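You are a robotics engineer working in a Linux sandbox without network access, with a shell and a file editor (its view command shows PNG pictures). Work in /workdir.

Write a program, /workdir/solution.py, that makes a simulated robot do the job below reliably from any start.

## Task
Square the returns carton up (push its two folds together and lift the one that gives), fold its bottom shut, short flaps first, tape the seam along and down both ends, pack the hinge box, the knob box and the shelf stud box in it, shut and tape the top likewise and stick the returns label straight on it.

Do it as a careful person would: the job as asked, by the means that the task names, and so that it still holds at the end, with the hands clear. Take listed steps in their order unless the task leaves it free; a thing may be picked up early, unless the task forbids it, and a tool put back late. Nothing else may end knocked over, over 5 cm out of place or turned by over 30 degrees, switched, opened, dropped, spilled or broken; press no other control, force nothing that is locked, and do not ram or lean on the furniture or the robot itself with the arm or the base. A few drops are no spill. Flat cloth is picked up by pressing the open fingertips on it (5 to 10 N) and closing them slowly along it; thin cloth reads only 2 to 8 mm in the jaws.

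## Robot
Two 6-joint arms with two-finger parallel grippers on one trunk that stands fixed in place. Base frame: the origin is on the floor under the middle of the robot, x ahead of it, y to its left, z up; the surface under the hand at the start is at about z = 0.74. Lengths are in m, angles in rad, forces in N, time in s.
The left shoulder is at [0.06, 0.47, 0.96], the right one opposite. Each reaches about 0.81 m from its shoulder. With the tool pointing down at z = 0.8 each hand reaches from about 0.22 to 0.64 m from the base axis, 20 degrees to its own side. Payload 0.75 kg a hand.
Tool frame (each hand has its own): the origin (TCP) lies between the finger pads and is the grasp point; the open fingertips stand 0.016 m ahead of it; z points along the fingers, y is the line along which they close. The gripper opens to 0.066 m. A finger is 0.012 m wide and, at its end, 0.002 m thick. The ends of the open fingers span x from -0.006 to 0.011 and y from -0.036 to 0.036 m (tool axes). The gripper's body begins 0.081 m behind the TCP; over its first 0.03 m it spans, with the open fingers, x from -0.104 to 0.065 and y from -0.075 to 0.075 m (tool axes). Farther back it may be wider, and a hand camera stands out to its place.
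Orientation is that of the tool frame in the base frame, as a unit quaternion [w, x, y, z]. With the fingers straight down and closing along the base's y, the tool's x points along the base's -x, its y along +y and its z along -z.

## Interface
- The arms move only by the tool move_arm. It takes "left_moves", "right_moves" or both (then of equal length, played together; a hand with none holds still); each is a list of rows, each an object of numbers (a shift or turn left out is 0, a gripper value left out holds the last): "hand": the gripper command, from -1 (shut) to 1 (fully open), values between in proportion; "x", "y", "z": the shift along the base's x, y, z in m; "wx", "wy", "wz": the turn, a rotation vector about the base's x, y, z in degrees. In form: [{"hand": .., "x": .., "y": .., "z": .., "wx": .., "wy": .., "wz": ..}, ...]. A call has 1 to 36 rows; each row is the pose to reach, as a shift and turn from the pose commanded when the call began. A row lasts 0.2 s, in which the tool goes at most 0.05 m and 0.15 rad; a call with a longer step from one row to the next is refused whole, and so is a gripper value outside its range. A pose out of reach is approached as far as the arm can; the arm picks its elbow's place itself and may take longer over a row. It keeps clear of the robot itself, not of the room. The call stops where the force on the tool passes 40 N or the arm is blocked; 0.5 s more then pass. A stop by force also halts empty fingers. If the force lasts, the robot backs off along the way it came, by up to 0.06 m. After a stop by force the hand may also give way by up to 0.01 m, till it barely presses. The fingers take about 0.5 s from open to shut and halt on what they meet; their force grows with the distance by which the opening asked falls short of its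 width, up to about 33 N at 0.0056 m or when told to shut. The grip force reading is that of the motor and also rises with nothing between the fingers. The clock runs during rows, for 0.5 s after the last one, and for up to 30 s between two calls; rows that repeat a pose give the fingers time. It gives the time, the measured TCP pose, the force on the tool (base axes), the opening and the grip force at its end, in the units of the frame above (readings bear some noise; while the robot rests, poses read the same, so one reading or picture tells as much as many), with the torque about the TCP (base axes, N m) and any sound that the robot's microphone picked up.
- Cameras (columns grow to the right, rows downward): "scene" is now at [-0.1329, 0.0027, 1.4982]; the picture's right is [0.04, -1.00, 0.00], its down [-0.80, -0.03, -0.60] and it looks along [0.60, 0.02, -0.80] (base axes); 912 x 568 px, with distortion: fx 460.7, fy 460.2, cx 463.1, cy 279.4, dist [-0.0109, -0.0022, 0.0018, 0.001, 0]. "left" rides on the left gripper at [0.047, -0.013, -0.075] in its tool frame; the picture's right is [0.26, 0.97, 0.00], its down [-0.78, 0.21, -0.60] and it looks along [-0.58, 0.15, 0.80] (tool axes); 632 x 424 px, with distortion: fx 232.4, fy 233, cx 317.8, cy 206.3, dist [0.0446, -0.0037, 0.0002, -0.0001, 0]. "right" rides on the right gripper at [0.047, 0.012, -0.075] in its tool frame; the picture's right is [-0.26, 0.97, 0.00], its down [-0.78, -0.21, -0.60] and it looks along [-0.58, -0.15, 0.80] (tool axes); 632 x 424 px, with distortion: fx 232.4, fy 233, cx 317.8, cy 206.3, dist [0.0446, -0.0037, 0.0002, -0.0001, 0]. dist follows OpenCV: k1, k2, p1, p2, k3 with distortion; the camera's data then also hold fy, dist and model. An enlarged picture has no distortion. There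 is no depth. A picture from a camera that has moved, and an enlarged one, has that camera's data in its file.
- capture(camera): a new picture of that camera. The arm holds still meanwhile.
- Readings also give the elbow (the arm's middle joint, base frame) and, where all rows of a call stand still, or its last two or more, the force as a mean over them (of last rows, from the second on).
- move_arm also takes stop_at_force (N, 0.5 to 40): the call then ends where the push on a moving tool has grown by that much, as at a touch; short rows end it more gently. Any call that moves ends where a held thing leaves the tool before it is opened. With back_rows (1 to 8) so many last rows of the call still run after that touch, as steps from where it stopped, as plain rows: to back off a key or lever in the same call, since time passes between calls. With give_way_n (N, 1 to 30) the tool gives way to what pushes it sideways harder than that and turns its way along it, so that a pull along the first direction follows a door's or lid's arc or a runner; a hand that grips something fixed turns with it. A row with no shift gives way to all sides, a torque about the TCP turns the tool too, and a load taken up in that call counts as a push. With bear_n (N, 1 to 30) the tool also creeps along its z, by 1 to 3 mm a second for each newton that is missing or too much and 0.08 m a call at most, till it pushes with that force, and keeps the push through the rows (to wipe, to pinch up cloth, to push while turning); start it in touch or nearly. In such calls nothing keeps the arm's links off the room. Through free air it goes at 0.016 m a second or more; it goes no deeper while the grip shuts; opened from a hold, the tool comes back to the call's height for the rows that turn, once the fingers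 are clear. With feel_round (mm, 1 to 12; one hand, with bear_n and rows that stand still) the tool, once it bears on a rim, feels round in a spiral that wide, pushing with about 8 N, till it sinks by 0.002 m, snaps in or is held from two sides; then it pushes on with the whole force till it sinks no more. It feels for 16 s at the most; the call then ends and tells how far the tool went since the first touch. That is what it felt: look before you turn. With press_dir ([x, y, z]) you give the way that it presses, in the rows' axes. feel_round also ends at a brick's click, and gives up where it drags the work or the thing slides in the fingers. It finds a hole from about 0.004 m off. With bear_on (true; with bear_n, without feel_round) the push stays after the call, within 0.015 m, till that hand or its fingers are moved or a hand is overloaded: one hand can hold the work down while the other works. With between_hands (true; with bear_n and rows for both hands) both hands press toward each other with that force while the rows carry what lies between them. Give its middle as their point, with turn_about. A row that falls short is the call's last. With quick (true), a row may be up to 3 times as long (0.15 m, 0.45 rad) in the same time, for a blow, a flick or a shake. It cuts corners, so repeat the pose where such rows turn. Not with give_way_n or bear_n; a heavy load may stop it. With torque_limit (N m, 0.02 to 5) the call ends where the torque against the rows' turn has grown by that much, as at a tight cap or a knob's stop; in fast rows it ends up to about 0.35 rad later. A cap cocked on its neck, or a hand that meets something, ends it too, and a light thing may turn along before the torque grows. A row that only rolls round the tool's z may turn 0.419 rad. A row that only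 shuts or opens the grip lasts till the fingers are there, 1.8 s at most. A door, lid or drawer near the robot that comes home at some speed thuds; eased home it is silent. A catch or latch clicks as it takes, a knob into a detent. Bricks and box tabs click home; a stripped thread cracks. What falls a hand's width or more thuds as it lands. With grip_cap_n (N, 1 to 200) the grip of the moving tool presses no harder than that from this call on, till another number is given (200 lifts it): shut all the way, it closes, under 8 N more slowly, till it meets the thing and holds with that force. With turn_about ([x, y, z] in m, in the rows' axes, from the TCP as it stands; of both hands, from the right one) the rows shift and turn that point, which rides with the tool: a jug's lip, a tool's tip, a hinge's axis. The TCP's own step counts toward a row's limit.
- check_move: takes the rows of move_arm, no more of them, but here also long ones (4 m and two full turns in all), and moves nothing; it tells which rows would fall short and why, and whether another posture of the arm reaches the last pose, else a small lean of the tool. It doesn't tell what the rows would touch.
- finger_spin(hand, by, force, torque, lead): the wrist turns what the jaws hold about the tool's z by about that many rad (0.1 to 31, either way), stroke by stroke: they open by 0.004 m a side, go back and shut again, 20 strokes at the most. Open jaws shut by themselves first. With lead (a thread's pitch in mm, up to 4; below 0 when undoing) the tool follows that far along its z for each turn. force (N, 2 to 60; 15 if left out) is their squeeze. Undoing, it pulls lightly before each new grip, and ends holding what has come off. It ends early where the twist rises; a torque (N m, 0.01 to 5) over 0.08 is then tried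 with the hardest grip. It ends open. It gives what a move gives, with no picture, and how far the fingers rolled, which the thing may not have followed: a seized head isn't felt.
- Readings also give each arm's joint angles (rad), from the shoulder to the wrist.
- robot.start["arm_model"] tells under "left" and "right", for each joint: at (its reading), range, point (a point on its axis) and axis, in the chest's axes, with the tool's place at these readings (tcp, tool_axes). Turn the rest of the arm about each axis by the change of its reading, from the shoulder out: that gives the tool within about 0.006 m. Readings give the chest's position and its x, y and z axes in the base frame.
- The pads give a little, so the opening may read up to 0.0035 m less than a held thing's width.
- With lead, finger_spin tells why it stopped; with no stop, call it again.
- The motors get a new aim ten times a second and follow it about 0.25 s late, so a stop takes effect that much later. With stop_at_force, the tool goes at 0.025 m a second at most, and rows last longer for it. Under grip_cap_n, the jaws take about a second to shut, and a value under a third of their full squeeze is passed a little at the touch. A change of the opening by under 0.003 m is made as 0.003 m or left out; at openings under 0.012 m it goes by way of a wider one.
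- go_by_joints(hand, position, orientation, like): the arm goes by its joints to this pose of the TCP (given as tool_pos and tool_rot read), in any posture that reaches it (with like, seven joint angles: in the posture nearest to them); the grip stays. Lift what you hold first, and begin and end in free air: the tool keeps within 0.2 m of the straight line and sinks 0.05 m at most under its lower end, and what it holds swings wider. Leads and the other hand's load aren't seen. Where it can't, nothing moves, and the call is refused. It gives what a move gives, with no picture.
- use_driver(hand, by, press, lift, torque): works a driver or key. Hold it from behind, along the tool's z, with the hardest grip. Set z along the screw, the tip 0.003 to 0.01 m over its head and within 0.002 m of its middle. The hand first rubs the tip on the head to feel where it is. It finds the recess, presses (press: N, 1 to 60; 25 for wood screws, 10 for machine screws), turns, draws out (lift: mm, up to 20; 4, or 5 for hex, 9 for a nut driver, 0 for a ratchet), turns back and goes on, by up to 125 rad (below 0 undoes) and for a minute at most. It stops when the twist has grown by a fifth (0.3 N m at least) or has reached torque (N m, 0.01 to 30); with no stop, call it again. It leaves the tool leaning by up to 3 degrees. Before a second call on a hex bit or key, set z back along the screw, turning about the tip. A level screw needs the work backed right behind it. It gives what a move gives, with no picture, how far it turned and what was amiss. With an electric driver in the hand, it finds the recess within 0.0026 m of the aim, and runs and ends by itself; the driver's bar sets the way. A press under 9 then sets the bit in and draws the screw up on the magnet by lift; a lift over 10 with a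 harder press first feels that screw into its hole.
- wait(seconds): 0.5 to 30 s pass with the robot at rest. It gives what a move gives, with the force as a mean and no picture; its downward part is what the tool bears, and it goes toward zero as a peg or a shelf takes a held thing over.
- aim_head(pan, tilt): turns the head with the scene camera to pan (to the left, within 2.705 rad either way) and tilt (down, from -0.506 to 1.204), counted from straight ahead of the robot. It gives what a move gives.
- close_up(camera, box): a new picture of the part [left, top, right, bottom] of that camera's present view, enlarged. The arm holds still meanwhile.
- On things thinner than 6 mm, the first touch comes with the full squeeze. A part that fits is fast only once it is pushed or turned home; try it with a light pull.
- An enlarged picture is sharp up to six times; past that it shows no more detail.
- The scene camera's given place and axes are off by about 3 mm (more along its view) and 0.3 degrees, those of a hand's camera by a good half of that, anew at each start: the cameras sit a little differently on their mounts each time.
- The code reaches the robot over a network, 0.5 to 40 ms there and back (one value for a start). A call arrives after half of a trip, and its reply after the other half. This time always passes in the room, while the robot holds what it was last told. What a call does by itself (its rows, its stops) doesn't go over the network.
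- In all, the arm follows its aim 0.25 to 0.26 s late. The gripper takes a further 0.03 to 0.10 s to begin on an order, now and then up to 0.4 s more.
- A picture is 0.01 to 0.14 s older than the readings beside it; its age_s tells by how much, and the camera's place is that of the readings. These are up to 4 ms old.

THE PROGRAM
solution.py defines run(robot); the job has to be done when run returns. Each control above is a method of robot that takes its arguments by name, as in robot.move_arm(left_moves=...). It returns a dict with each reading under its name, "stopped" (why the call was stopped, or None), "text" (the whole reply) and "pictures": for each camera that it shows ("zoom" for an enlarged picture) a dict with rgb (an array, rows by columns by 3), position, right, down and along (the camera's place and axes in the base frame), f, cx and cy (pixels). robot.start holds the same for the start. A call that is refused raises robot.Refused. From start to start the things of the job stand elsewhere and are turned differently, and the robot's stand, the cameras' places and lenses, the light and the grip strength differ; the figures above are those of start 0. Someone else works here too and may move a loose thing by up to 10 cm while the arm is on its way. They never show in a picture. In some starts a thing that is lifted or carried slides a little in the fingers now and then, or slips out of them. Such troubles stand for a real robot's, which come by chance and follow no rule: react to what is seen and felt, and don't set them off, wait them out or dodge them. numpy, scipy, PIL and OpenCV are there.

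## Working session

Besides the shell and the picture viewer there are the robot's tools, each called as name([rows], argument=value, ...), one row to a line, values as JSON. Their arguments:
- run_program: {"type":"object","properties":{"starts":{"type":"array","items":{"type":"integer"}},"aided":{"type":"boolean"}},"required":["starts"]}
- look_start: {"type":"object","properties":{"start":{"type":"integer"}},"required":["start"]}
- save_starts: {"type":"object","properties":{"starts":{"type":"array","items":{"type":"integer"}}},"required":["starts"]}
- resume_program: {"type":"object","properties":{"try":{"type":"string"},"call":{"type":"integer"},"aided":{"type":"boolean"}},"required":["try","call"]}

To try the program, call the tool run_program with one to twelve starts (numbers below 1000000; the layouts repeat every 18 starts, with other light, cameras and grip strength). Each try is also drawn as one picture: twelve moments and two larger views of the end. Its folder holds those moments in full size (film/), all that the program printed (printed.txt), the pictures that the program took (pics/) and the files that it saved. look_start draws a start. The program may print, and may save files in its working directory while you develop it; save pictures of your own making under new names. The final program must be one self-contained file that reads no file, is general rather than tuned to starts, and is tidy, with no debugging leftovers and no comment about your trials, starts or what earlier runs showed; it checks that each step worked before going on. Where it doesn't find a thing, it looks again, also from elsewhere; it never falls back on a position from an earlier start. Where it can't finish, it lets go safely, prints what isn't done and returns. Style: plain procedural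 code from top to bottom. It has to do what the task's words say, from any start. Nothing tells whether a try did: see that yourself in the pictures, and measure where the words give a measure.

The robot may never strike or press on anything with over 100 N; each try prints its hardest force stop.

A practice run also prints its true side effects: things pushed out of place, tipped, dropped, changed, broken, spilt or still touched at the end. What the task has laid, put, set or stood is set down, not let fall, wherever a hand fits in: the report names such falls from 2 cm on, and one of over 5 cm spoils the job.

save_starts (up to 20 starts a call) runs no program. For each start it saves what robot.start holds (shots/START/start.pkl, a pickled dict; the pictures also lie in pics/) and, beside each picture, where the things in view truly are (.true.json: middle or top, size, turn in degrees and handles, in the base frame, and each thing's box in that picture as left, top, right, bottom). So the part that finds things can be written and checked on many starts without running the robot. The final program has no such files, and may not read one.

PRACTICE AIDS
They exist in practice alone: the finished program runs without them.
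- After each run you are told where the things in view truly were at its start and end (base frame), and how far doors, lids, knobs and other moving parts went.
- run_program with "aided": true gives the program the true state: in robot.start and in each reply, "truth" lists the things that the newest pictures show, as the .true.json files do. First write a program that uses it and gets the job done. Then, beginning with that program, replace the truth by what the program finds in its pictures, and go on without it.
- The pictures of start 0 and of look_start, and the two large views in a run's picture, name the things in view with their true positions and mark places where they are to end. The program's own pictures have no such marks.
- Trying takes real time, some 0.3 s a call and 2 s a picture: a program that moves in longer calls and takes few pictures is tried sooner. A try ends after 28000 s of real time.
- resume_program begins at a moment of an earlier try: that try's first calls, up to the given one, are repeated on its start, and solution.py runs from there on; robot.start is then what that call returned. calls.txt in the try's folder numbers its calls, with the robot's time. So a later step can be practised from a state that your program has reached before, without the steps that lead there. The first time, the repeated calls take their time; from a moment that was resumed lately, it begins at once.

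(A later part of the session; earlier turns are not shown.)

```bash
cd /workdir && cat src/h_tape.py src/i_tape.py src/j_pack.py src/z_run.py src/c_poses.py
```

```text
# ---------------------------------------------------------------- the tape

def gun_way(gun):
    """The way of rolling this gun upright that suits the right arm."""
    ways = [rolling_up(gun, swerve) for swerve in (-30, -45, -15, -60, 0)]
    return ways[easiest('right', ways, obstacles('gun'))[1]]


def carry_gun(poses, **options):
    require(move(right=poses, **options) and opening('right') > 0.01, 'the tape gun has slipped or caught')


def take_gun():
    gun = see_gun()
    way = gun_way(gun)
    travel(right=gripping(shifted(way[0], Z * 0.07), 0.4))
    move(right=gripping(way[0], 0.4), speed=0.07)
    require(lag('right')[2] > -0.018, 'a finger has landed on the tape gun')
    settle(['right'])
    grip(['right'], -1)
    require(0.011 < opening('right') < 0.024, 'the fingers have missed the handle of the tape gun')
    S['busy']['right'], S['load']['right'] = 'tape gun', gun_load()
    del S['blocks']['gun']
    carry_gun(way[1:], spin=24)


def put_gun_back():
    S['gun in hand'] = GUN_AS_TAKEN
    way = gun_way(S['gun home'])
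    travel(right=way[-1])
    carry_gun([shifted(pose, Z * 0.002) for pose in way[-2::-1]], speed=0.08, spin=24)
    grip(['right'], 0.4)
    S['busy']['right'], S['load']['right'] = None, ()
    nudge(['right'], Z * 0.08)
    stand_clear(['right'])
    see_gun()


def roller_point():
    p, R, _ = measured('right')
    return p + R @ roller_in_hand()


def sight_gun(touching=False):
    """Measures from the head how the gun hangs in the hand; with the roller on the lid its distance is known too."""
    p, R, _ = measured('right')
    offset, in_hand = gun_in_hand()
    picture = look_close(p + R @ offset, 0.36)
    found = find_hanging_gun(picture, p + R @ offset, R @ in_hand)
    require(found, 'the tape gun is not in the hand')
    middle, hangs = found
    if touching:
        roller = middle + hangs @ ROLLER
        middle = middle + on_level(picture, project(picture, roller), lid(S['carton'][0])[2] + 0.012) - roller
    S['gun in hand'] = R.T @ (middle - p), R.T @ hangs
    S['load']['right'] = gun_load()


def hover(along, above):
    carry_gun(taping(*S['carton'], along, above), speed=0.1)
    settle(['right'])


def feel_lid():
    """Brings the roller over the seam and lets it touch the lid, to learn where it really is."""
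    travel(right=taping(*S['carton'], 0.07, 0.055))
    sight_gun()
    hover(0.07, 0.035)
    require(press(['right'], -Z, 0.01), 'the roller has not met the lid')
    sight_gun(touching=True)


def roll_tape(way, spots):
    """Rolls the roller, pressed on along way, through spots (along the seam, over the lid) and steers it as it goes."""
    O, yaw = S['carton']
    u, n = heading(yaw), heading(yaw + 90)
    path, depth = np.cross(way, n), lag('right') @ way
    for along, above in spots:
        for _ in range(20):
            miss = lid(O) + u * along + Z * above - roller_point()
            lacking = depth - lag('right') @ way
            if abs(miss @ path) < 0.004 and abs(miss @ n) < 0.007 and lacking < 0.003:
                break
            if miss @ way < -0.03 or max(abs(lag('right') @ n), abs(lag('right') @ path - path[2] * GUN_SAG)) > 0.055:
                return
            carry_gun(aim('right', way * np.clip(lacking, -0.004, 0.008) + n * 0.6 * (miss @ n)
                          + path * np.clip(miss @ path, -0.012, 0.012)), speed=0.05)


def tape_wall():
    O, yaw = S['carton']
    u = heading(yaw)
    hover(0.15, 0.04)
    hover(0.15, -0.012)
    for _ in range(8):
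        if lag('right') @ u < -0.019:
            break
        carry_gun(aim('right', -u * 0.007), speed=0.05)
    roll_tape(-u, [(0.1255, -0.012), (0.1255, -0.048)])
    carry_gun([taping(O, yaw, 0.155, -0.045), taping(O, yaw, 0.155, 0.06)], speed=0.1)


def tape_top(first, last):
    hover(first, 0.033)
    require(press(['right'], -Z, 0.015), 'the roller has not met the lid')
    roll_tape(-Z, [(first, 0.012), (last, 0.012)])
    carry_gun(aim('right', Z * 0.075 + heading(S['carton'][1]) * 0.03), speed=0.1)


def tape_gaps():
    """Looks at the seam: the places along its top that lack tape, and whether the near wall has its tape."""
    O, yaw = see_standing()
    return find_tape(look_close(lid(O), 0.26), O, yaw)


def tape_half(wall):
    """Tapes the far half of the seam and, if asked, the far wall, while the left hand holds the carton."""
    take_gun()
    feel_lid()
    hover(0.07, 0.04)
    if wall:
        tape_wall()
    for tries in range(4):
        O, yaw = S['carton']
        carry_gun(shifted(taping(O, yaw, 0.1, 0.07), -heading(yaw + 90) * 0.08))
        gaps = [along for along in tape_gaps()[0] if along > 0]
        if not gaps:
            break
        if tries:
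            feel_lid()
            hover(0.07, 0.04)
        tape_top(max(gaps) + 0.002, min(gaps) - 0.018)
    put_gun_back()
    require(len(gaps) < 3, 'the tape does not take')


def tape_seam():
    """Tapes the far half, turns the carton end for end and goes on so, until both ends have been seen taped."""
    far_wall, gaps = False, [0.1]
    for _ in range(7):
        if not far_wall or any(along > 0 for along in gaps):
            if not S['busy']['left']:
                travel(left=holding_seam(*S['carton'], 0.025))
                require(press(['left'], -Z, 0.016), 'the left hand has missed the carton')
                S['busy']['left'] = 'seam'
            tape_half(not far_wall)
            move(left=aim('left', Z * 0.07))
            S['busy']['left'] = None
        stand_clear()
        gaps, near_wall = tape_gaps()
        if far_wall and near_wall and not gaps:
            return
        arrange(to_tape(S['carton'][0][2]), SEAM_YAWS, -180)
        far_wall, gaps = near_wall, [-along for along in gaps]
    raise RuntimeError('the tape has gaps')


# ---------------------------------------------------------------- packing

def turn_over():
    """Lifts the carton between the hands, rolls it upright and sets it down where it is to be packed."""
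    goal, goal_yaw, _ = choose(to_pack, SEAM_YAWS, S['carton'][0], obstacles('carton'))
    O, yaw = arrange(to_lift, [goal_yaw])
    goal = goal + TOP
    travel(*rolling_over(O, yaw, 180, 0.03, -15))
    require(move_both([rolling_over(O, yaw, 180, -0.014, -15)], speed=0.04), 'the hands have caught on the carton')
    way = flipping(O, goal, yaw, -0.014)
    require(move_both(way[1:-1], speed=0.08, spin=29) and move_both(way[-1:], speed=0.04), 'the carton has caught on something')
    move_both([rolling_over(goal + Z * 0.008, yaw, 0, 0.03, 27), rolling_over(goal + Z * 0.16, yaw, 0, 0.05, 40)], speed=0.08)
    S['carton'], S['flaps'] = (goal, yaw), (0, 0)


def pack_box(name, along, above):
    centre, yaw = see_box(name)
    _, way, lean = box_grasp('left', name, centre, yaw, obstacles(name))
    take_box('left', name, way, lean)
    O, yaw = S['carton']
    travel(left=in_carton(O, yaw, 0, 0.125))
    move(left=[in_carton(O, yaw, 0, 0.05 + above / 2), in_carton(O, yaw, along, 0.05 + above / 2)], speed=0.08)
    set_down('left', in_carton(O, yaw, along, above))
    move(left=[in_carton(O, yaw, along, 0.06), in_carton(O, yaw, 0, 0.13)], speed=0.12)


def let_go():
    for hand in HANDS:
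        move(**{hand: [aim(hand, grip=1)] * 3 + [raised(hand, aim(hand), 0.06)]})
        S['busy'][hand], S['load'][hand] = None, ()
    stand_clear()


def run(robot):
    start_up(robot)


# ------------------------------------------------------ poses for the steps
# Each function gives poses, or (left, right) pairs of them, for a carton whose middle is at O and whose seam
# has the heading yaw. The same poses serve to choose the places to work at and to do the work.

def dragging(hand, point, lean):
    """Shut fingertips on a point, leaning out from the shoulder."""
    return tip_at(point, leaning(unit((point - shoulder(hand)) * FLAT), lean), -1, TIP_EDGE)


def on_box(centre, way, lean, above, grip):
    """Fingers astride a box whose length lies along way."""
    return tip_at(at_height(centre, TABLE + 0.015 + above) + way * 0.014, leaning(way, lean), grip)


def at_folds(F, yaw, gap, skew=0):
    """Open fingertips against the two folds of the lying carton, whose walls stand at skew."""
    u, share = heading(yaw), max(skew - 25, 0) / 65
    return (tip_at(F - u * (0.185 + gap), leaning(u, 45 + 5 * share), 1),
            tip_at(F + u * (0.035 + gap + 0.15 * cos(skew)) + Z * 0.15 * sin(skew), leaning(-u, 30 + 25 * share), 1))


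def on_flap(hinge, yaw, rise, grip):
    """Pinches a flap that points from its hinge toward the robot, risen by some degrees."""
    along = Z * sin(rise) - heading(yaw + 90) * cos(rise)
    return hinge + along * 0.055, axes(-along, heading(yaw)), grip


def upper_hinge(F, yaw, skew):
    """Where the upper bottom flap of the lying tube is hinged."""
    return F + heading(yaw) * (0.15 * cos(skew) - 0.075) - heading(yaw + 90) * 0.05 + Z * (0.004 + 0.15 * sin(skew))


def standing_up(O, skew):
    """Carries the upper bottom flap of the lying tube up and over, so that it comes to stand around O."""
    height = 0.15 * sin(skew)
    feet = at_height(O, TABLE) - X * height / 2 - Y * 0.04 * cos(skew)
    radius, last = np.hypot(0.175, height), np.degrees(np.arctan2(0.175, -height))
    return [on_flap(feet + (Z * sin(a) - X * cos(a)) * radius, -90, rise, -1)
            for a, rise in zip(np.linspace(75, last, 5), np.linspace(75, 88, 5))]


def short_flap_pinch(O, yaw, skew, lean, grip, bends=(0, 0)):
    """Fingers astride both short flaps of the standing tube, which are bent inward by some degrees."""
    u, e = heading(yaw), heading(yaw + skew)
    pair = []
    for s, bend in zip((-1, 1), bends):
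        out = np.cross(e, Z) * s
        along = Z * cos(lean) + out * sin(lean)
        pair.append((O + u * s * 0.1115 - e * 0.015 + Z * 0.048 + (Z * cos(bend) - out * sin(bend)) * 0.055,
                     turn(np.cross(e, along), 22) @ axes(-along, -e), grip))
    return pair


def folding(O, way, half, angle, radius, lean):
    """Open fingers on the backs of two facing flaps that stand at an angle; way runs from the left to the right one."""
    spot = vec(-0.006 + 0.017 * np.clip((angle - 30) / 50, 0, 1), 0, 0.016)
    return [tip_at(O + Z * 0.05 - inward * half + (inward * sin(angle) + Z * cos(angle)) * radius
                   + (Z * sin(angle) - inward * cos(angle)) * 0.0035, leaning(inward, lean), 1, spot)
            for inward in (way, -way)]


def first_folds(O, yaw):
    return [folding(O - Z * 0.002, heading(yaw), 0.11, *stage) for stage in (
        (-25, 0.062, 38), (15, 0.062, 38), (35, 0.06, 38), (55, 0.055, 38), (75, 0.05, 38), (110, 0.042, 38),
        (138, 0.04, 32))]


def deep_folds(O, yaw):
    """Shut fingertips push the short flaps on, down between the standing long ones and out toward their walls."""
    u, n = heading(yaw), heading(yaw + 90)
    return [[tip_at(O + Z * 0.0475 + n * 0.03 - inward * 0.11 + (inward * sin(angle) + Z * cos(angle)) * radius
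                    + (Z * sin(angle) - inward * cos(angle)) * 0.005, axes(n * 0.32 + inward * slant - Z, -n), -1)
             for inward in (u, -u)] for angle, radius, slant in (
        (40, 0.055, 0.35), (70, 0.05, 0.35), (95, 0.047, 0.32), (120, 0.043, 0.24), (145, 0.04, 0.12), (170, 0.04, 0.03))]


def closing(O, yaw, angle):
    """Open fingers on the backs of both long flaps."""
    return folding(O + Z * 0.001 - heading(yaw) * 0.025, heading(yaw - 90), 0.075, angle, 0.064 - angle * 1e-4, 55)


def turning(O, yaw, normal, gap, shut=True):
    """Shut fingertips on two facing walls; normal is the heading that the left one of them faces.

    The hands lie flatter and lower on a carton that is not shut, to keep off its standing flaps.
    """
    half = HALF_LONG if abs(wrap(normal - yaw, 180)) < 45 else HALF_WIDE
    lean, swerve, height = (38, 42, 0.03) if shut else (58, 28, -0.005)
    spot, middle = heading(normal) * (half + gap), O + Z * height
    way = heading(normal + np.clip(90 - normal, -swerve, swerve))
    return tip_at(middle + spot, leaning(-way, lean), -1), tip_at(middle - spot, leaning(way, lean), -1)


def turning_round(O, shut=True):
    """The ends of the strokes that turn the carton all the way round."""
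    return [turning(O, normal - side, normal, 0.02, shut) for normal in (44, 136) for side in (0, 90)]


def lid(O):
    """The middle of the carton's shut upper face."""
    return O + Z * 0.055


def on_lid(O, yaw, along, across, above, hand, grip):
    """Fingertips on the shut long flaps, reaching in from the hand's side."""
    n = heading(yaw + 90)
    return tip_at(lid(O) + heading(yaw) * along + n * across + Z * above, leaning(-n * SIDE[hand], 58), grip, TIP_EDGE)


def holding_seam(O, yaw, above):
    """The left fingers lie across the near half of the seam and keep both long flaps down."""
    return on_lid(O, yaw, -0.065, -0.022, above, 'left', 0)


def gun_axes(yaw, tilt):
    nose = heading(yaw) * cos(tilt) - Z * sin(tilt)
    top = heading(yaw) * sin(tilt) + Z * cos(tilt)
    return np.column_stack([nose, top, np.cross(nose, top)])


def gun_in_hand():
    """The gun's middle and axes in the right tool's frame."""
    return S['gun in hand']


def roller_in_hand():
    offset, in_hand = gun_in_hand()
    return offset + in_hand @ ROLLER


def gun_load():
    offset, in_hand = gun_in_hand()
    return offset + np.vstack([gun_parts()['roll'][::3], gun_parts()['roller'][::5]]) @ in_hand.T


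def holding_gun(point, R, spot=ROLLER):
    """The right hand's pose that gives the gun the axes R and puts a spot of it on a point."""
    offset, in_hand = gun_in_hand()
    return tip_at(point, R @ in_hand.T, -1, offset + in_hand @ spot)


def rolling_up(gun, swerve):
    """From the gun on its side, the right hand rolls it upright on its nose, and lifts it."""
    middle, R = lying_gun(*gun)
    nose, upright = middle + R @ NOSE, gun_axes(swerve, 40)
    return ([holding_gun(nose + Z * 0.005 * min(share * 10, 1), part_turn(R, upright, share), NOSE)
             for share in np.linspace(0, 0.7, 8)] + [holding_gun(nose + vec(-0.05, 0, 0.08), upright, NOSE)])


def taping(O, yaw, along, above, tilt=100):
    """The gun, nose down, with its roller's axle this far along the seam and over the lid.

    At the usual tilt the push on the lid and the drag of the tape together point at the grip and do not pry it open.
    """
    return holding_gun(lid(O) + heading(yaw) * along + Z * above, gun_axes(yaw, tilt))


def rolling_over(O, yaw, roll, gap, pitch):
    """The left fingertips are the pivot; the open right hand rolls the carton by the other long wall."""
    n, up = heading(yaw + 90), Z * cos(roll) + heading(yaw) * sin(roll)
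    R = axes(n * cos(pitch) - up * sin(pitch), -up * cos(pitch) - n * sin(pitch))
    return (tip_at(O + n * (HALF_WIDE + gap), leaning(heading(yaw * 0.5 - 80), 62), -1),
            tip_at(O - n * (HALF_WIDE + gap), R, 1, vec(0.002, 0, 0.016)))


def flipping(start, end, yaw, gap=0):
    high = at_height(start, 0.937), at_height(end, 0.937)
    stages = ([(start, 180, -15)] + [(high[0] + (high[1] - high[0]) * k, 180 - 180 * k, 0) for k in np.linspace(0, 1, 13)]
              + [(end + Z * 0.02, 0, 25), (end, 0, 27)])
    return [rolling_over(O, yaw, roll, gap, pitch) for O, roll, pitch in stages]


def beside(O, yaw, across, above, lean):
    """Open fingertips at both sides of the seam."""
    n = heading(yaw + 90)
    return [tip_at(O + Z * above + n * s * across, leaning(-n * s, lean), 1) for s in (1, -1)]


def spreading(O, yaw):
    return [beside(O, yaw, *stage) for stage in (
        (0.04, 0.15, 45), (0.04, 0.103, 42), (0.09, 0.098, 40), (0.115, 0.078, 35), (0.12, 0.053, 32), (0.117, 0.03, 30))]


def in_carton(O, yaw, along, above):
    """The left hand with a box across the open carton, this far above its floor."""
    n = heading(yaw + 90)
    return on_box(O + heading(yaw) * along - n * 0.01, -n, 16, 0.007 + above, None)


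def short_folds(O, yaw):
    """Shut fingertips reach in from the sides: the left behind the near flap, the right behind the far one."""
    u = heading(yaw)
    return [[tip_at(O + Z * 0.0475 - inward * 0.11 + (inward * sin(angle) + Z * cos(angle)) * radius
                    + (Z * sin(angle) - inward * cos(angle)) * 0.006, leaning(heading(yaw + way), lean), -1)
             for inward, way in ((u, -65), (-u, 82))] for angle, radius, lean in (
        (-30, 0.06, 45), (0, 0.06, 45), (20, 0.06, 42), (40, 0.06, 38), (60, 0.06, 35), (80, 0.055, 32),
        (100, 0.05, 28), (120, 0.047, 24), (140, 0.045, 20), (160, 0.045, 20))]


def long_folds(O, yaw):
    """The long flaps are taken from outside, those of the top from below, as they have been spread."""
    start = ([closing(O, yaw, -45)] if O[2] == BOTTOM_UP else
             [beside(O, yaw, *stage) for stage in ((0.175, 0.06, 55), (0.135, 0.068, 55), (0.11, 0.098, 55))])
    return start + [closing(O, yaw, angle) for angle in (0, 12, 25, 38, 52, 65, 78, 90, 96)]


def holding_label(point, yaw, pitch, grip):
    """The left hand, closing up and down, with its fingers pitched down along the heading yaw."""
    z = heading(yaw) * cos(pitch) - Z * sin(pitch)
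    return point, axes(z, heading(yaw + 90)), grip


def at_feeder(label, along, above, pitch, swerve):
    """Half open fingertips, one over the other, this far in from the label's free end."""
    centre, yaw = label
    R = holding_label(centre, yaw + swerve, pitch, None)[1]
    return tip_at(centre + heading(yaw) * (along - LABEL_LONG / 2) + Z * above, R, 0.4)


def label_spot(O, yaw):
    return lid(O) + heading(yaw + 90) * 0.03


def dabbing(point, yaw):
    return tip_at(point, leaning(heading(yaw + 90), 30), -1, TIP_EDGE)
```

```bash
cd /workdir && cat src/b_vision.py src/d_places.py
```

```text
# -------------------------------------------------------------- the things

BOXES = {'hinge box': ('green', 0.1, 0.052, 0.038), 'knob box': ('yellow', 0.08, 0.045, 0.038),
         'shelf stud box': ('red', 0.065, 0.042, 0.028)}
# Where each goes in the carton, along its seam and over its floor, so that the short flaps can swing past them.
PACKING = (('hinge box', 0.028, 0), ('knob box', -0.034, 0), ('shelf stud box', 0.003, 0.038))
LABEL_LONG, LABEL_WIDE, LABEL_HEIGHT = 0.114, 0.076, TABLE + 0.075

# The carton: half its outer length and width, its flaps, and the height of its middle either way up.
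HALF_LONG, HALF_WIDE, FLAP = 0.1135, 0.0785, 0.075
BOTTOM_UP, UPRIGHT = TABLE + 0.126, TABLE + 0.052

# The tape gun in its own axes: toward the nose, toward the top of the roll, along the roll's axle.
ROLLER, ROLL, GUN_GRIP = vec(0.1415, -0.0505, 0), vec(0.036, 0.0085, 0), vec(-0.046, -0.0175, 0)
GUN_HALF, GUN_SAG = 0.029, 0.015
GUN_AS_TAKEN = vec(-0.044, 0.0175, -0.007), np.diag([-1.0, 1, -1])
NOSE = ROLLER + vec(0, -0.01, -GUN_HALF)


def cuboid(centre, R, size):
    return centre + (vec(*np.ndindex(2, 2, 2)) - 0.5) * size @ R.T


def drum(centre, radius, length):
    return np.array([centre + heading(a) * radius + Z * length * s for a in range(0, 360, 24) for s in (-0.5, 0.5)])


def gun_parts():
    return {'roll': drum(ROLL, 0.054, 0.05), 'roller': drum(ROLLER, 0.012, 2 * GUN_HALF),
            'hub': drum(ROLL, 0.037, 0), 'handle': cuboid(vec(-0.0915, -0.0175, 0), np.eye(3), vec(0.123, 0.018, 0.034))}


def panels(middle, u, e, t, flaps, far_flaps):
    """Walls and flaps of the carton: its long walls run along u, its short ones along e and its tube along t.

    The flaps at the end that t points to, and those at the other, are bent inward by these angles,
    in the order: long at -e, long at +e, short at -u, short at +u.
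    """
    walls = [(-e * HALF_WIDE, u * HALF_LONG), (e * HALF_WIDE, u * HALF_LONG),
             (-u * HALF_LONG, e * HALF_WIDE), (u * HALF_LONG, e * HALF_WIDE)]
    parts = []
    for i, (out, along) in enumerate(walls):
        inward = unit(along * (out @ along) / (along @ along) - out)
        parts.append([middle + out + along * a + t * b for a in (-1, 1) for b in (-0.05, 0.05)])
        for end, angle in ((t, flaps[i]), (-t, far_flaps[i])):
            reach = (end * cos(angle) + inward * sin(angle)) * FLAP
            parts.append([middle + out + end * 0.05 + along * a + reach * b for a in (-0.97, 0.97) for b in (0, 1)])
    return np.array(parts)


def lying_panels(x, y, yaw, skew):
    """The carton on its front wall, with (x, y) under its middle."""
    u = heading(yaw)
    e = u * cos(skew) + Z * sin(skew)
    return panels(vec(x, y, TABLE + 0.004 + 0.075 * e[2]), u, e, heading(yaw + 90), [0] * 4, [0] * 4)


def standing_panels(z, x, y, yaw, skew, *flaps):
    return panels(vec(x, y, z), heading(yaw), heading(yaw + skew), Z, flaps, [0 if z == BOTTOM_UP else 90] * 4)


# ------------------------------------------------------------------ seeing

def project(picture, points):
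    d = np.asarray(points) - picture['position']
    depth = np.maximum(d @ picture['along'], 0.01)
    x, y = d @ picture['right'] / depth, d @ picture['down'] / depth
    if 'dist' in picture:
        r2 = np.minimum(x * x + y * y, 4)
        bulge = 1 + picture['dist'][0] * r2 + picture['dist'][1] * r2 * r2
        x, y = x * bulge, y * bulge
    return np.stack([picture['cx'] + picture['f'] * x, picture['cy'] + picture['f'] * y], -1)


def on_level(picture, pixel, z):
    """Where a pixel's ray meets the height z, lens distortion aside."""
    ray = (picture['along'] + picture['right'] * (pixel[0] - picture['cx']) / picture['f']
           + picture['down'] * (pixel[1] - picture['cy']) / picture['f'])
    return picture['position'] + ray * (z - picture['position'][2]) / min(ray[2], -0.01)


def sample(picture, layer, points):
    where = project(picture, points).astype(np.float32)
    return cv2.remap(layer.astype(np.float32), where[..., 0], where[..., 1], cv2.INTER_LINEAR)


def log_colour(picture):
    return np.log(cv2.GaussianBlur(picture['rgb'].astype(np.float32), (0, 0), 0.9) + 4)


def wood_colour(picture, points):
    """The middling colour of the brighter half of these points of the table."""
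    seen = sample(picture, log_colour(picture), points).reshape(-1, 3)
    seen = seen[(seen[:, 0] > seen[:, 2]) & (seen.min(1) > 2)]
    if len(seen) < 50:
        raise RuntimeError('the table is not in view')
    return np.median(seen[seen.mean(1) >= np.median(seen.mean(1))], axis=0)


def sort_colours(picture, wood):
    """Adds masks of the colours, judged against the table's wood so that the light does not matter."""
    r, g, b = np.moveaxis(log_colour(picture) - wood, -1, 0)
    red, yellow = r - g, g - b
    picture.update(
        green=(red < -0.3) & (yellow > -0.2), yellow=(yellow > 0.35) & (yellow - 2.6 * red > 0.1),
        red=(red > 0.36) & (yellow < 0.3), blue=(red < -0.3) & (yellow < -0.42),
        orange=(red > 0.17) & (yellow > 0.27) & (yellow - 2.6 * red < 0.1),
        card=(red > 0.05) & (red < 0.42) & (yellow > -0.03), wood=(np.abs(red) <= 0.05) & (np.abs(yellow) < 0.11),
        white=(yellow < -0.11) & (red > -0.3) & (g > -0.25), dark=(yellow < -0.1) & (red > -0.3) & (g < -0.55))
    return picture


def look(camera='scene'):
    picture = dict(call('capture', camera=camera)['pictures'][camera])
    for key in ('position', 'right', 'down', 'along'):
        picture[key] = np.asarray(picture[key], float)
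    S[camera + ' view'] = picture
    if camera == 'scene':
        grid = np.stack(np.meshgrid(np.arange(0.34, 0.6, 0.005), np.arange(-0.6, 0.38, 0.005), TABLE), -1)[:, :, 0]
        if 'wood' not in S:
            S['wood'] = wood_colour(picture, grid)
        return sort_colours(picture, S['wood'])
    grid = np.stack(np.meshgrid(*[np.linspace(-0.15, 0.15, 40)] * 2, 0), -1)[:, :, 0]
    return sort_colours(picture, wood_colour(picture, at_height(measured(camera)[0], TABLE) + grid))


def look_close(point, size):
    """An enlarged view from the head of a region that is about size high."""
    view = S['scene view']
    height, width = view['rgb'].shape[:2]
    half = min(view['f'] * size / 2 / ((point - view['position']) @ view['along']), height / 2 - 1)
    half = vec(half * width / height, half)
    centre = np.clip(project(view, point), half, vec(width, height) - half)
    picture = dict(call('close_up', camera='scene', box=np.r_[centre - half, centre + half].astype(int).tolist())
                   ['pictures']['zoom'])
    for key in ('position', 'right', 'down', 'along'):
        picture[key] = np.asarray(picture[key], float)
    picture.update(rgb=cv2.resize(picture['rgb'], None, fx=0.5, fy=0.5, interpolation=cv2.INTER_AREA),
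                   f=picture['f'] / 2, cx=picture['cx'] / 2 - 0.25, cy=picture['cy'] / 2 - 0.25)
    return sort_colours(picture, S['wood'])


def morph(mask, operation, size):
    return cv2.morphologyEx(mask.astype(np.uint8), operation, np.ones((size, size), np.uint8)) > 0


def patches(mask, most=4):
    """The largest connected parts of a mask."""
    count, labels, stats, _ = cv2.connectedComponentsWithStats(mask.astype(np.uint8))
    return [labels == i + 1 for i in np.argsort(-stats[1:, cv2.CC_STAT_AREA])[:most]
            if stats[i + 1, cv2.CC_STAT_AREA] >= 30]


def hull(mask):
    outline = cv2.convexHull(cv2.findNonZero(mask.astype(np.uint8)))
    return cv2.fillConvexPoly(np.zeros(mask.shape, np.uint8), outline, 1) > 0


def middle_of(mask):
    return np.argwhere(mask).mean(0)[::-1]


def draw(picture, parts):
    """The silhouette of convex parts, each given by its corners."""
    canvas = np.zeros(picture['rgb'].shape[:2], np.uint8)
    for corners in (project(picture, parts) * 16).astype(np.int32):
        cv2.fillConvexPoly(canvas, cv2.convexHull(corners), 1, cv2.LINE_8, 4)
    return canvas


def fit(picture, layers, guesses, steps, stiffness=0.0):
    """Fits shapes to masks. A layer is (mask, pixels that tell nothing, parts as a function of the values).

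    Gives the best values and how well shapes and masks then overlap, from 0 to 1. A value that strays by its
    step from the first guess costs its stiffness, as a share of the masks' area.
    """
    weights = [np.where(mask, 1, np.where(hidden, 0, -1)).astype(np.float32) for mask, hidden, _ in layers]
    area = max(sum(mask.sum() for mask, _, _ in layers), 1)
    steps, first = vec(*steps), vec(*guesses[0])

    def cost(values):
        cover = 0
        for weight, (_, _, parts) in zip(weights, layers):
            canvas = draw(picture, parts(*values))
            x, y, w, h = cv2.boundingRect(canvas)
            cover += np.sum(weight[y:y + h, x:x + w] * canvas[y:y + h, x:x + w])
        return np.sum(stiffness * ((values - first) / steps) ** 2) - cover / area

    values = min((vec(*guess) for guess in guesses), key=cost)
    for scale in (1, -0.5, 0.25):
        simplex = np.vstack([values, values + np.diag(steps * scale)])
        values = minimize(cost, values, method='Nelder-Mead',
                          options=dict(initial_simplex=simplex, maxfev=40 * len(values), fatol=2e-4, xatol=1e3)).x
    drawn = [draw(picture, parts(*values)) > 0 for _, _, parts in layers]
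    both = sum((shape & mask).sum() for shape, (mask, _, _) in zip(drawn, layers))
    either = sum((shape & ~hidden | mask).sum() for shape, (mask, hidden, _) in zip(drawn, layers))
    return values, both / max(either, 1)


def on_table(point):
    return S['near edge'] - 0.04 < point[0] < 0.9 and -0.95 < point[1] < S['left edge'] + 0.02


def find_cuboid(picture, candidates, hidden, size, z):
    """Middle and yaw of the level cuboid that fits one of the masks; None if none fits."""
    parts = lambda x, y, yaw: [cuboid(vec(x, y, z), turn(Z, yaw), size)]
    for mask in map(hull, candidates):
        x, y, _ = on_level(picture, middle_of(mask), z)
        if on_table((x, y)) and 0.45 < mask.sum() / max(draw(picture, parts(x, y, 45)).sum(), 1) < 1.6:
            values, match = fit(picture, [(mask, hidden, parts)],
                                [(x, y, yaw) for yaw in range(-90, 90, 12)], (0.005, 0.005, 8))
            if match > 0.7:
                return vec(values[0], values[1], z), wrap(values[2], 180)


def box_masks(picture, name):
    """Patches of a box's colour, joined across the white panels on it."""
    gap = int(picture['f'] * 0.012 / (picture['position'][2] - TABLE)) | 1
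    return patches(morph(picture[BOXES[name][0]], cv2.MORPH_CLOSE, gap), 8)


def find_box(picture, name):
    size = vec(*BOXES[name][1:])
    return find_cuboid(picture, box_masks(picture, name), picture['dark'], size, TABLE + size[2] / 2)


def label_masks(picture):
    """White patches that dark surrounds."""
    around = morph(picture['dark'], cv2.MORPH_DILATE, 7)
    return [mask for mask in patches(morph(picture['white'], cv2.MORPH_OPEN, 4), 16)
            if np.mean(around[morph(hull(mask), cv2.MORPH_GRADIENT, 3)]) > 0.6]


def find_label(picture):
    """The label on its feeder: its middle, and the heading from its free end to the other."""
    return find_cuboid(picture, label_masks(picture), False, vec(LABEL_LONG, LABEL_WIDE, 0), LABEL_HEIGHT)


def lying_gun(x, y, yaw, face):
    """Middle and axes of the gun on the table; face is 1 with the roll to the left of the handle, else -1."""
    return vec(x, y, TABLE + GUN_HALF), turn(Z, yaw) @ np.diag([1, face, face])


def find_gun(picture):
    """The tape gun lying on one of its sides, as (x, y, yaw, face), from its blue hub and handle."""
    parts, best = gun_parts(), (0.7, None)
    blue = [(hull(mask), on_level(picture, middle_of(mask), TABLE + 0.045))
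            for mask in patches(morph(picture['blue'], cv2.MORPH_OPEN, 3), 8)]
    blue = [found for found in blue if on_table(found[1] + X * 0.05)][:3]
    for (hub, front), (handle, back), face in ((a, b, face) for a in blue for b in blue for face in (1, -1)):
        if 0.08 < np.linalg.norm(front - back) < 0.17:
            def placed(part, lift):
                return lambda x, y, yaw: [vec(x, y, TABLE + lift) + parts[part] @ lying_gun(x, y, yaw, face)[1].T]
            yaw = bearing(front - back) - 11.5 * face
            x, y, _ = front - lying_gun(0, 0, yaw, face)[1] @ ROLL
            values, match = fit(picture, [(hub, False, placed('hub', 0.054)),
                                          (handle, picture['dark'], placed('handle', GUN_HALF))],
                                [(x, y, yaw)], (0.005, 0.005, 3))
            best = max(best, (match, (*values, face)), key=lambda found: found[0])
    return best[1]


def find_hanging_gun(picture, middle, R):
    """Corrects the middle and axes of the gun in the hand for a slip, a shift and two turns; None if it is not there."""
    def pose(slip, aside, swing, tilt):
        swung = R @ turn(Y, swing) @ turn(Z, tilt)
        return middle + R @ (GUN_GRIP + X * slip + Z * aside) - swung @ GUN_GRIP, swung

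    placed = lambda part: lambda *values: [pose(*values)[0] + part @ pose(*values)[1].T]
    tape = np.vstack([gun_parts()['roll'], drum(ROLLER, 0.012, 0.05)])
    layers = []
    for colour, part in (('blue', gun_parts()['handle']), ('orange', tape)):
        near = morph(draw(picture, placed(part)(0, 0, 0, 0)), cv2.MORPH_DILATE, 15)
        found = [mask for mask in patches(morph(picture[colour], cv2.MORPH_OPEN, 3), 8) if near[mask].mean() > 0.3]
        if not found:
            return None
        layers.append((np.any(found, axis=0), picture['dark'], placed(part)))
    values, match = fit(picture, layers, [(0, 0, swing, 0) for swing in (0, -20, -10, 10, 20)], (0.01, 0.005, 4, 3),
                        vec(0.005, 0, 0, 0.004))
    return pose(*values) if match > 0.5 else None


def find_tape(picture, O, yaw):
    """The places along the seam that are seen to be bare, and whether tape runs down the near wall."""
    u, n = heading(yaw), heading(yaw + 90)

    def bare(point, run):
        points = np.array([[point + run * a + n * b for a in (-0.004, 0, 0.004)] for b in np.linspace(-0.018, 0.018, 10)])
        tape, card = (sample(picture, mask, points).sum() for mask in (picture['orange'], picture['card'] & ~picture['orange']))
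        return card > max(tape, 4)

    gaps = [along for along in np.linspace(-0.099, 0.099, 10) if bare(lid(O) + u * along, u)]
    return gaps, not any(bare(lid(O) - u * HALF_LONG - Z * down, Z) for down in (0.016, 0.037))


def find_table(picture):
    """The table's near and left edges, and the leaflet that stands on it as blocks."""
    xs, ys = np.arange(0.2, 1.1, 0.005), np.arange(-0.95, 0.8, 0.005)
    grid = np.stack(np.meshgrid(xs, ys, TABLE, indexing='ij'), -1)[:, :, 0]
    wood = patches(morph(sample(picture, picture['wood'] | picture['card'], grid) > 0.5, cv2.MORPH_OPEN, 5), 1)
    if not wood:
        return None
    rows, columns = wood[0].any(1), wood[0].any(0)
    near = np.median(xs[wood[0].argmax(0)][columns])
    left = np.median(ys[::-1][wood[0][:, ::-1].argmax(1)][rows])
    paper = (sample(picture, picture['white'], grid) > 0.5) & morph(hull(wood[0]), cv2.MORPH_ERODE, 5)
    blocks = []
    for sheet in patches(morph(paper, cv2.MORPH_CLOSE, 3), 1):
        sheet = hull(sheet)
        across = np.flatnonzero(sheet.any(0))
        if len(across) > 50:
            inner = across[len(across) // 4:-len(across) // 4]
            slope, x0 = np.polyfit(ys[inner], xs[sheet.argmax(0)[inner]], 1)
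            foot = ys[across][xs[sheet.argmax(0)[across]] < x0 + slope * ys[across] + 0.03]
            yaw = -np.degrees(np.arctan(slope))
            middle = vec(x0 + slope * foot.mean(), foot.mean(), 0)
            blocks = [block(middle + heading(yaw) * (0.1 + back), yaw, 0.2, np.ptp(foot) + 0.02, TABLE + top)
                      for back, top in ((0, 0.06), (0.02, 0.13), (0.045, 0.2), (0.07, 0.27))]
    return near, left, blocks


def find_carton(picture, parts, guess, steps, stiffness=0.0):
    """Fits the carton to the card in view; the first values are x, y and yaw."""
    card = patches(morph(picture['card'], cv2.MORPH_OPEN, 3), 6)
    near = morph(draw(picture, parts(*guess)), cv2.MORPH_DILATE, 9)
    card = [mask for i, mask in enumerate(card) if i == 0 or near[mask].mean() > 0.7]
    if not card:
        return vec(*guess), 0
    card = np.any(card, axis=0)
    shift = on_level(picture, middle_of(card), 0.83) - on_level(picture, middle_of(near), 0.83) if near.any() else 0 * X
    guesses = [guess] + [(guess[0] + shift[0] * k, guess[1] + shift[1] * k, guess[2] + yaw, *guess[3:])
                         for yaw in sorted(range(-75, 91, 15), key=abs) for k in (0.5, 1)]
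    beside = picture['wood'] | picture['white'] & ~hull(card)
    return fit(picture, [(card, ~beside, parts)], guesses, steps, stiffness)


# ---------------------------------------------------------- places to work
# For a carton over the origin with its seam at some heading, each to_... function gives what a step needs:
# the poses of the left hand, those of the right hand, points that the carton and the tape gun take up,
# and how far behind the table's near edge the carton's middle has to lie.

PLACES = np.array([(x, y, 0) for x in np.arange(0.31, 0.52, 0.01) for y in np.arange(-0.3, 0.1, 0.01)])
SEAM_YAWS = (-10, 0, -20, 10, -30)
SETBACK = {BOTTOM_UP: 0.115, UPRIGHT: 0.085}
LYING, BOTTOM, TOP = Z * TABLE, Z * BOTTOM_UP, Z * UPRIGHT


def footprint(yaw, half_long=HALF_LONG, half_wide=HALF_WIDE):
    return [heading(yaw) * a * half_long + heading(yaw + 90) * b * half_wide + Z * 0.75
            for a in np.linspace(-1, 1, 7) for b in np.linspace(-1, 1, 5)]


def to_drag(yaw):
    return [dragging('left', vec(0.4, -0.2, TABLE) - heading(yaw) * 0.13, 45)], [], footprint(yaw, 0.185, 0.125), 0.06


def to_square(yaw):
    left, right = zip(at_folds(LYING, yaw, 0.022), at_folds(LYING, yaw, 0, 40), at_folds(LYING, yaw, 0, 88))
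    pinch = on_flap(upper_hinge(LYING, yaw, 48), yaw, 45, 0.6)
    return left, right + (pinch, shifted(pinch, -0.03 * pinch[1][:, 2])), footprint(yaw, 0.185, 0.125), 0.06


def to_stand(yaw):
    left, right = short_flap_pinch(BOTTOM, yaw, 48, 15, 0.6)
    return [left], [right] + standing_up(BOTTOM, 48), footprint(yaw, 0.165, 0.07), 0.09


def to_fold_short(yaw):
    pairs = [short_flap_pinch(BOTTOM, yaw, skew, 10, -1) for skew in (90, 143)]
    return (*zip(*pairs, *first_folds(BOTTOM, yaw), *deep_folds(BOTTOM, yaw)), footprint(yaw), 0.1)


def to_turn(z, shut):
    disc = [point for yaw in range(0, 180, 30) for point in footprint(yaw)]
    return lambda yaw: (*zip(*turning_round(Z * z, shut)), disc, SETBACK[z])


def to_tape(z):
    def needs(yaw):
        poses = [taping(Z * z, yaw, *spot) for spot in ((-0.015, 0.012), (0.14, 0.03), (0.14, -0.05))]
        gun = hand_points(poses, gun_load())[:, len(GRIPPER) + len(FINGERS):].reshape(-1, 3)
        return [holding_seam(Z * z, yaw, 0)], poses, footprint(yaw) + list(gun), SETBACK[z]
    return needs


def to_shut(z):
    def needs(yaw):
        left, right = zip(*long_folds(Z * z, yaw))
        hold, tape, solid, setback = to_tape(z)(yaw)
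        return list(left) + hold, list(right) + tape, solid, setback
    return needs


def to_lift(yaw):
    return (*zip(*flipping(BOTTOM, TOP, yaw)[:2]), footprint(yaw), 0.11)


def to_pack(yaw):
    left, right = zip(*flipping(BOTTOM, TOP, yaw)[1:], *spreading(TOP, yaw), *short_folds(TOP, yaw))
    boxes = [in_carton(TOP, yaw, along, above) for _, along, above in PACKING] + [in_carton(TOP, yaw, 0, 0.125)]
    legs = [heading(yaw) * 0.17 * cos(a) + heading(yaw + 90) * side * HALF_WIDE + Z * (0.937 + 0.17 * sin(a))
            for a in (-40, -20, 0, 20) for side in (-1, 1)]
    shut_left, shut_right, solid, setback = to_shut(UPRIGHT)(yaw)
    return list(left) + boxes + shut_left, list(right) + shut_right, solid + legs, setback


def to_label(yaw):
    spot, u = label_spot(TOP, yaw), heading(yaw)
    return ([holding_label(spot - u * back + Z * above, yaw, 20, -1) for back, above in ((0.055, 0.08), (0.085, 0.01))],
            [dabbing(spot + u * along, yaw) for along in (-0.043, 0.04)], footprint(yaw), 0.085)


def margin(needs, yaw, blocks, places):
    left, right, solid, setback = needs(yaw)
    return np.min([clearance(np.array(solid), blocks, places), places[:, 0] - S['near edge'] - setback]
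                  + [ease(hand, poses, blocks, places) for hand, poses in zip(HANDS, (left, right)) if poses], axis=0)


def choose(needs, yaws, here, blocks):
    """The place near here and the heading that suit a step best, and the margin that they leave."""
    best = None
    for rank, yaw in enumerate(yaws):
        margins = margin(needs, yaw, blocks, PLACES)
        scores = np.minimum(margins, 0.025) - 0.05 * np.linalg.norm(PLACES - here * FLAT, axis=1) - 0.001 * rank
        if best is None or scores.max() > best[0]:
            best = scores.max(), PLACES[scores.argmax()], yaw, margins[scores.argmax()]
    return best[1:]


def suits(needs, O, yaw, best):
    """Whether the step can as well be done where the carton is."""
    return margin(needs, yaw, obstacles('carton'), (O * FLAT)[None])[0] > min(0.012, best - 0.006)


def plan_work():
    """Notes the room that the work on the carton will take, so that the boxes can be kept out of it."""
    blocks = obstacles('carton', *BOXES)
    here, yaw = S['carton']
    cloud = []
    for needs, yaws in ((to_square, (-90, -80, -100)), (to_stand, [-90]), (to_fold_short, [-90]),
                        (to_turn(BOTTOM_UP, False), [0]), (to_shut(BOTTOM_UP), SEAM_YAWS),
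                        (to_turn(BOTTOM_UP, True), [0]), (to_pack, SEAM_YAWS)):
        here, yaw, _ = choose(needs, yaws, here, blocks)
        left, right, solid, _ = needs(yaw)
        cloud += [here + solid, here + hand_points(list(left) + list(right)).reshape(-1, 3)]
    S['work room'] = np.vstack(cloud)
    S['packing place'] = here, yaw
```

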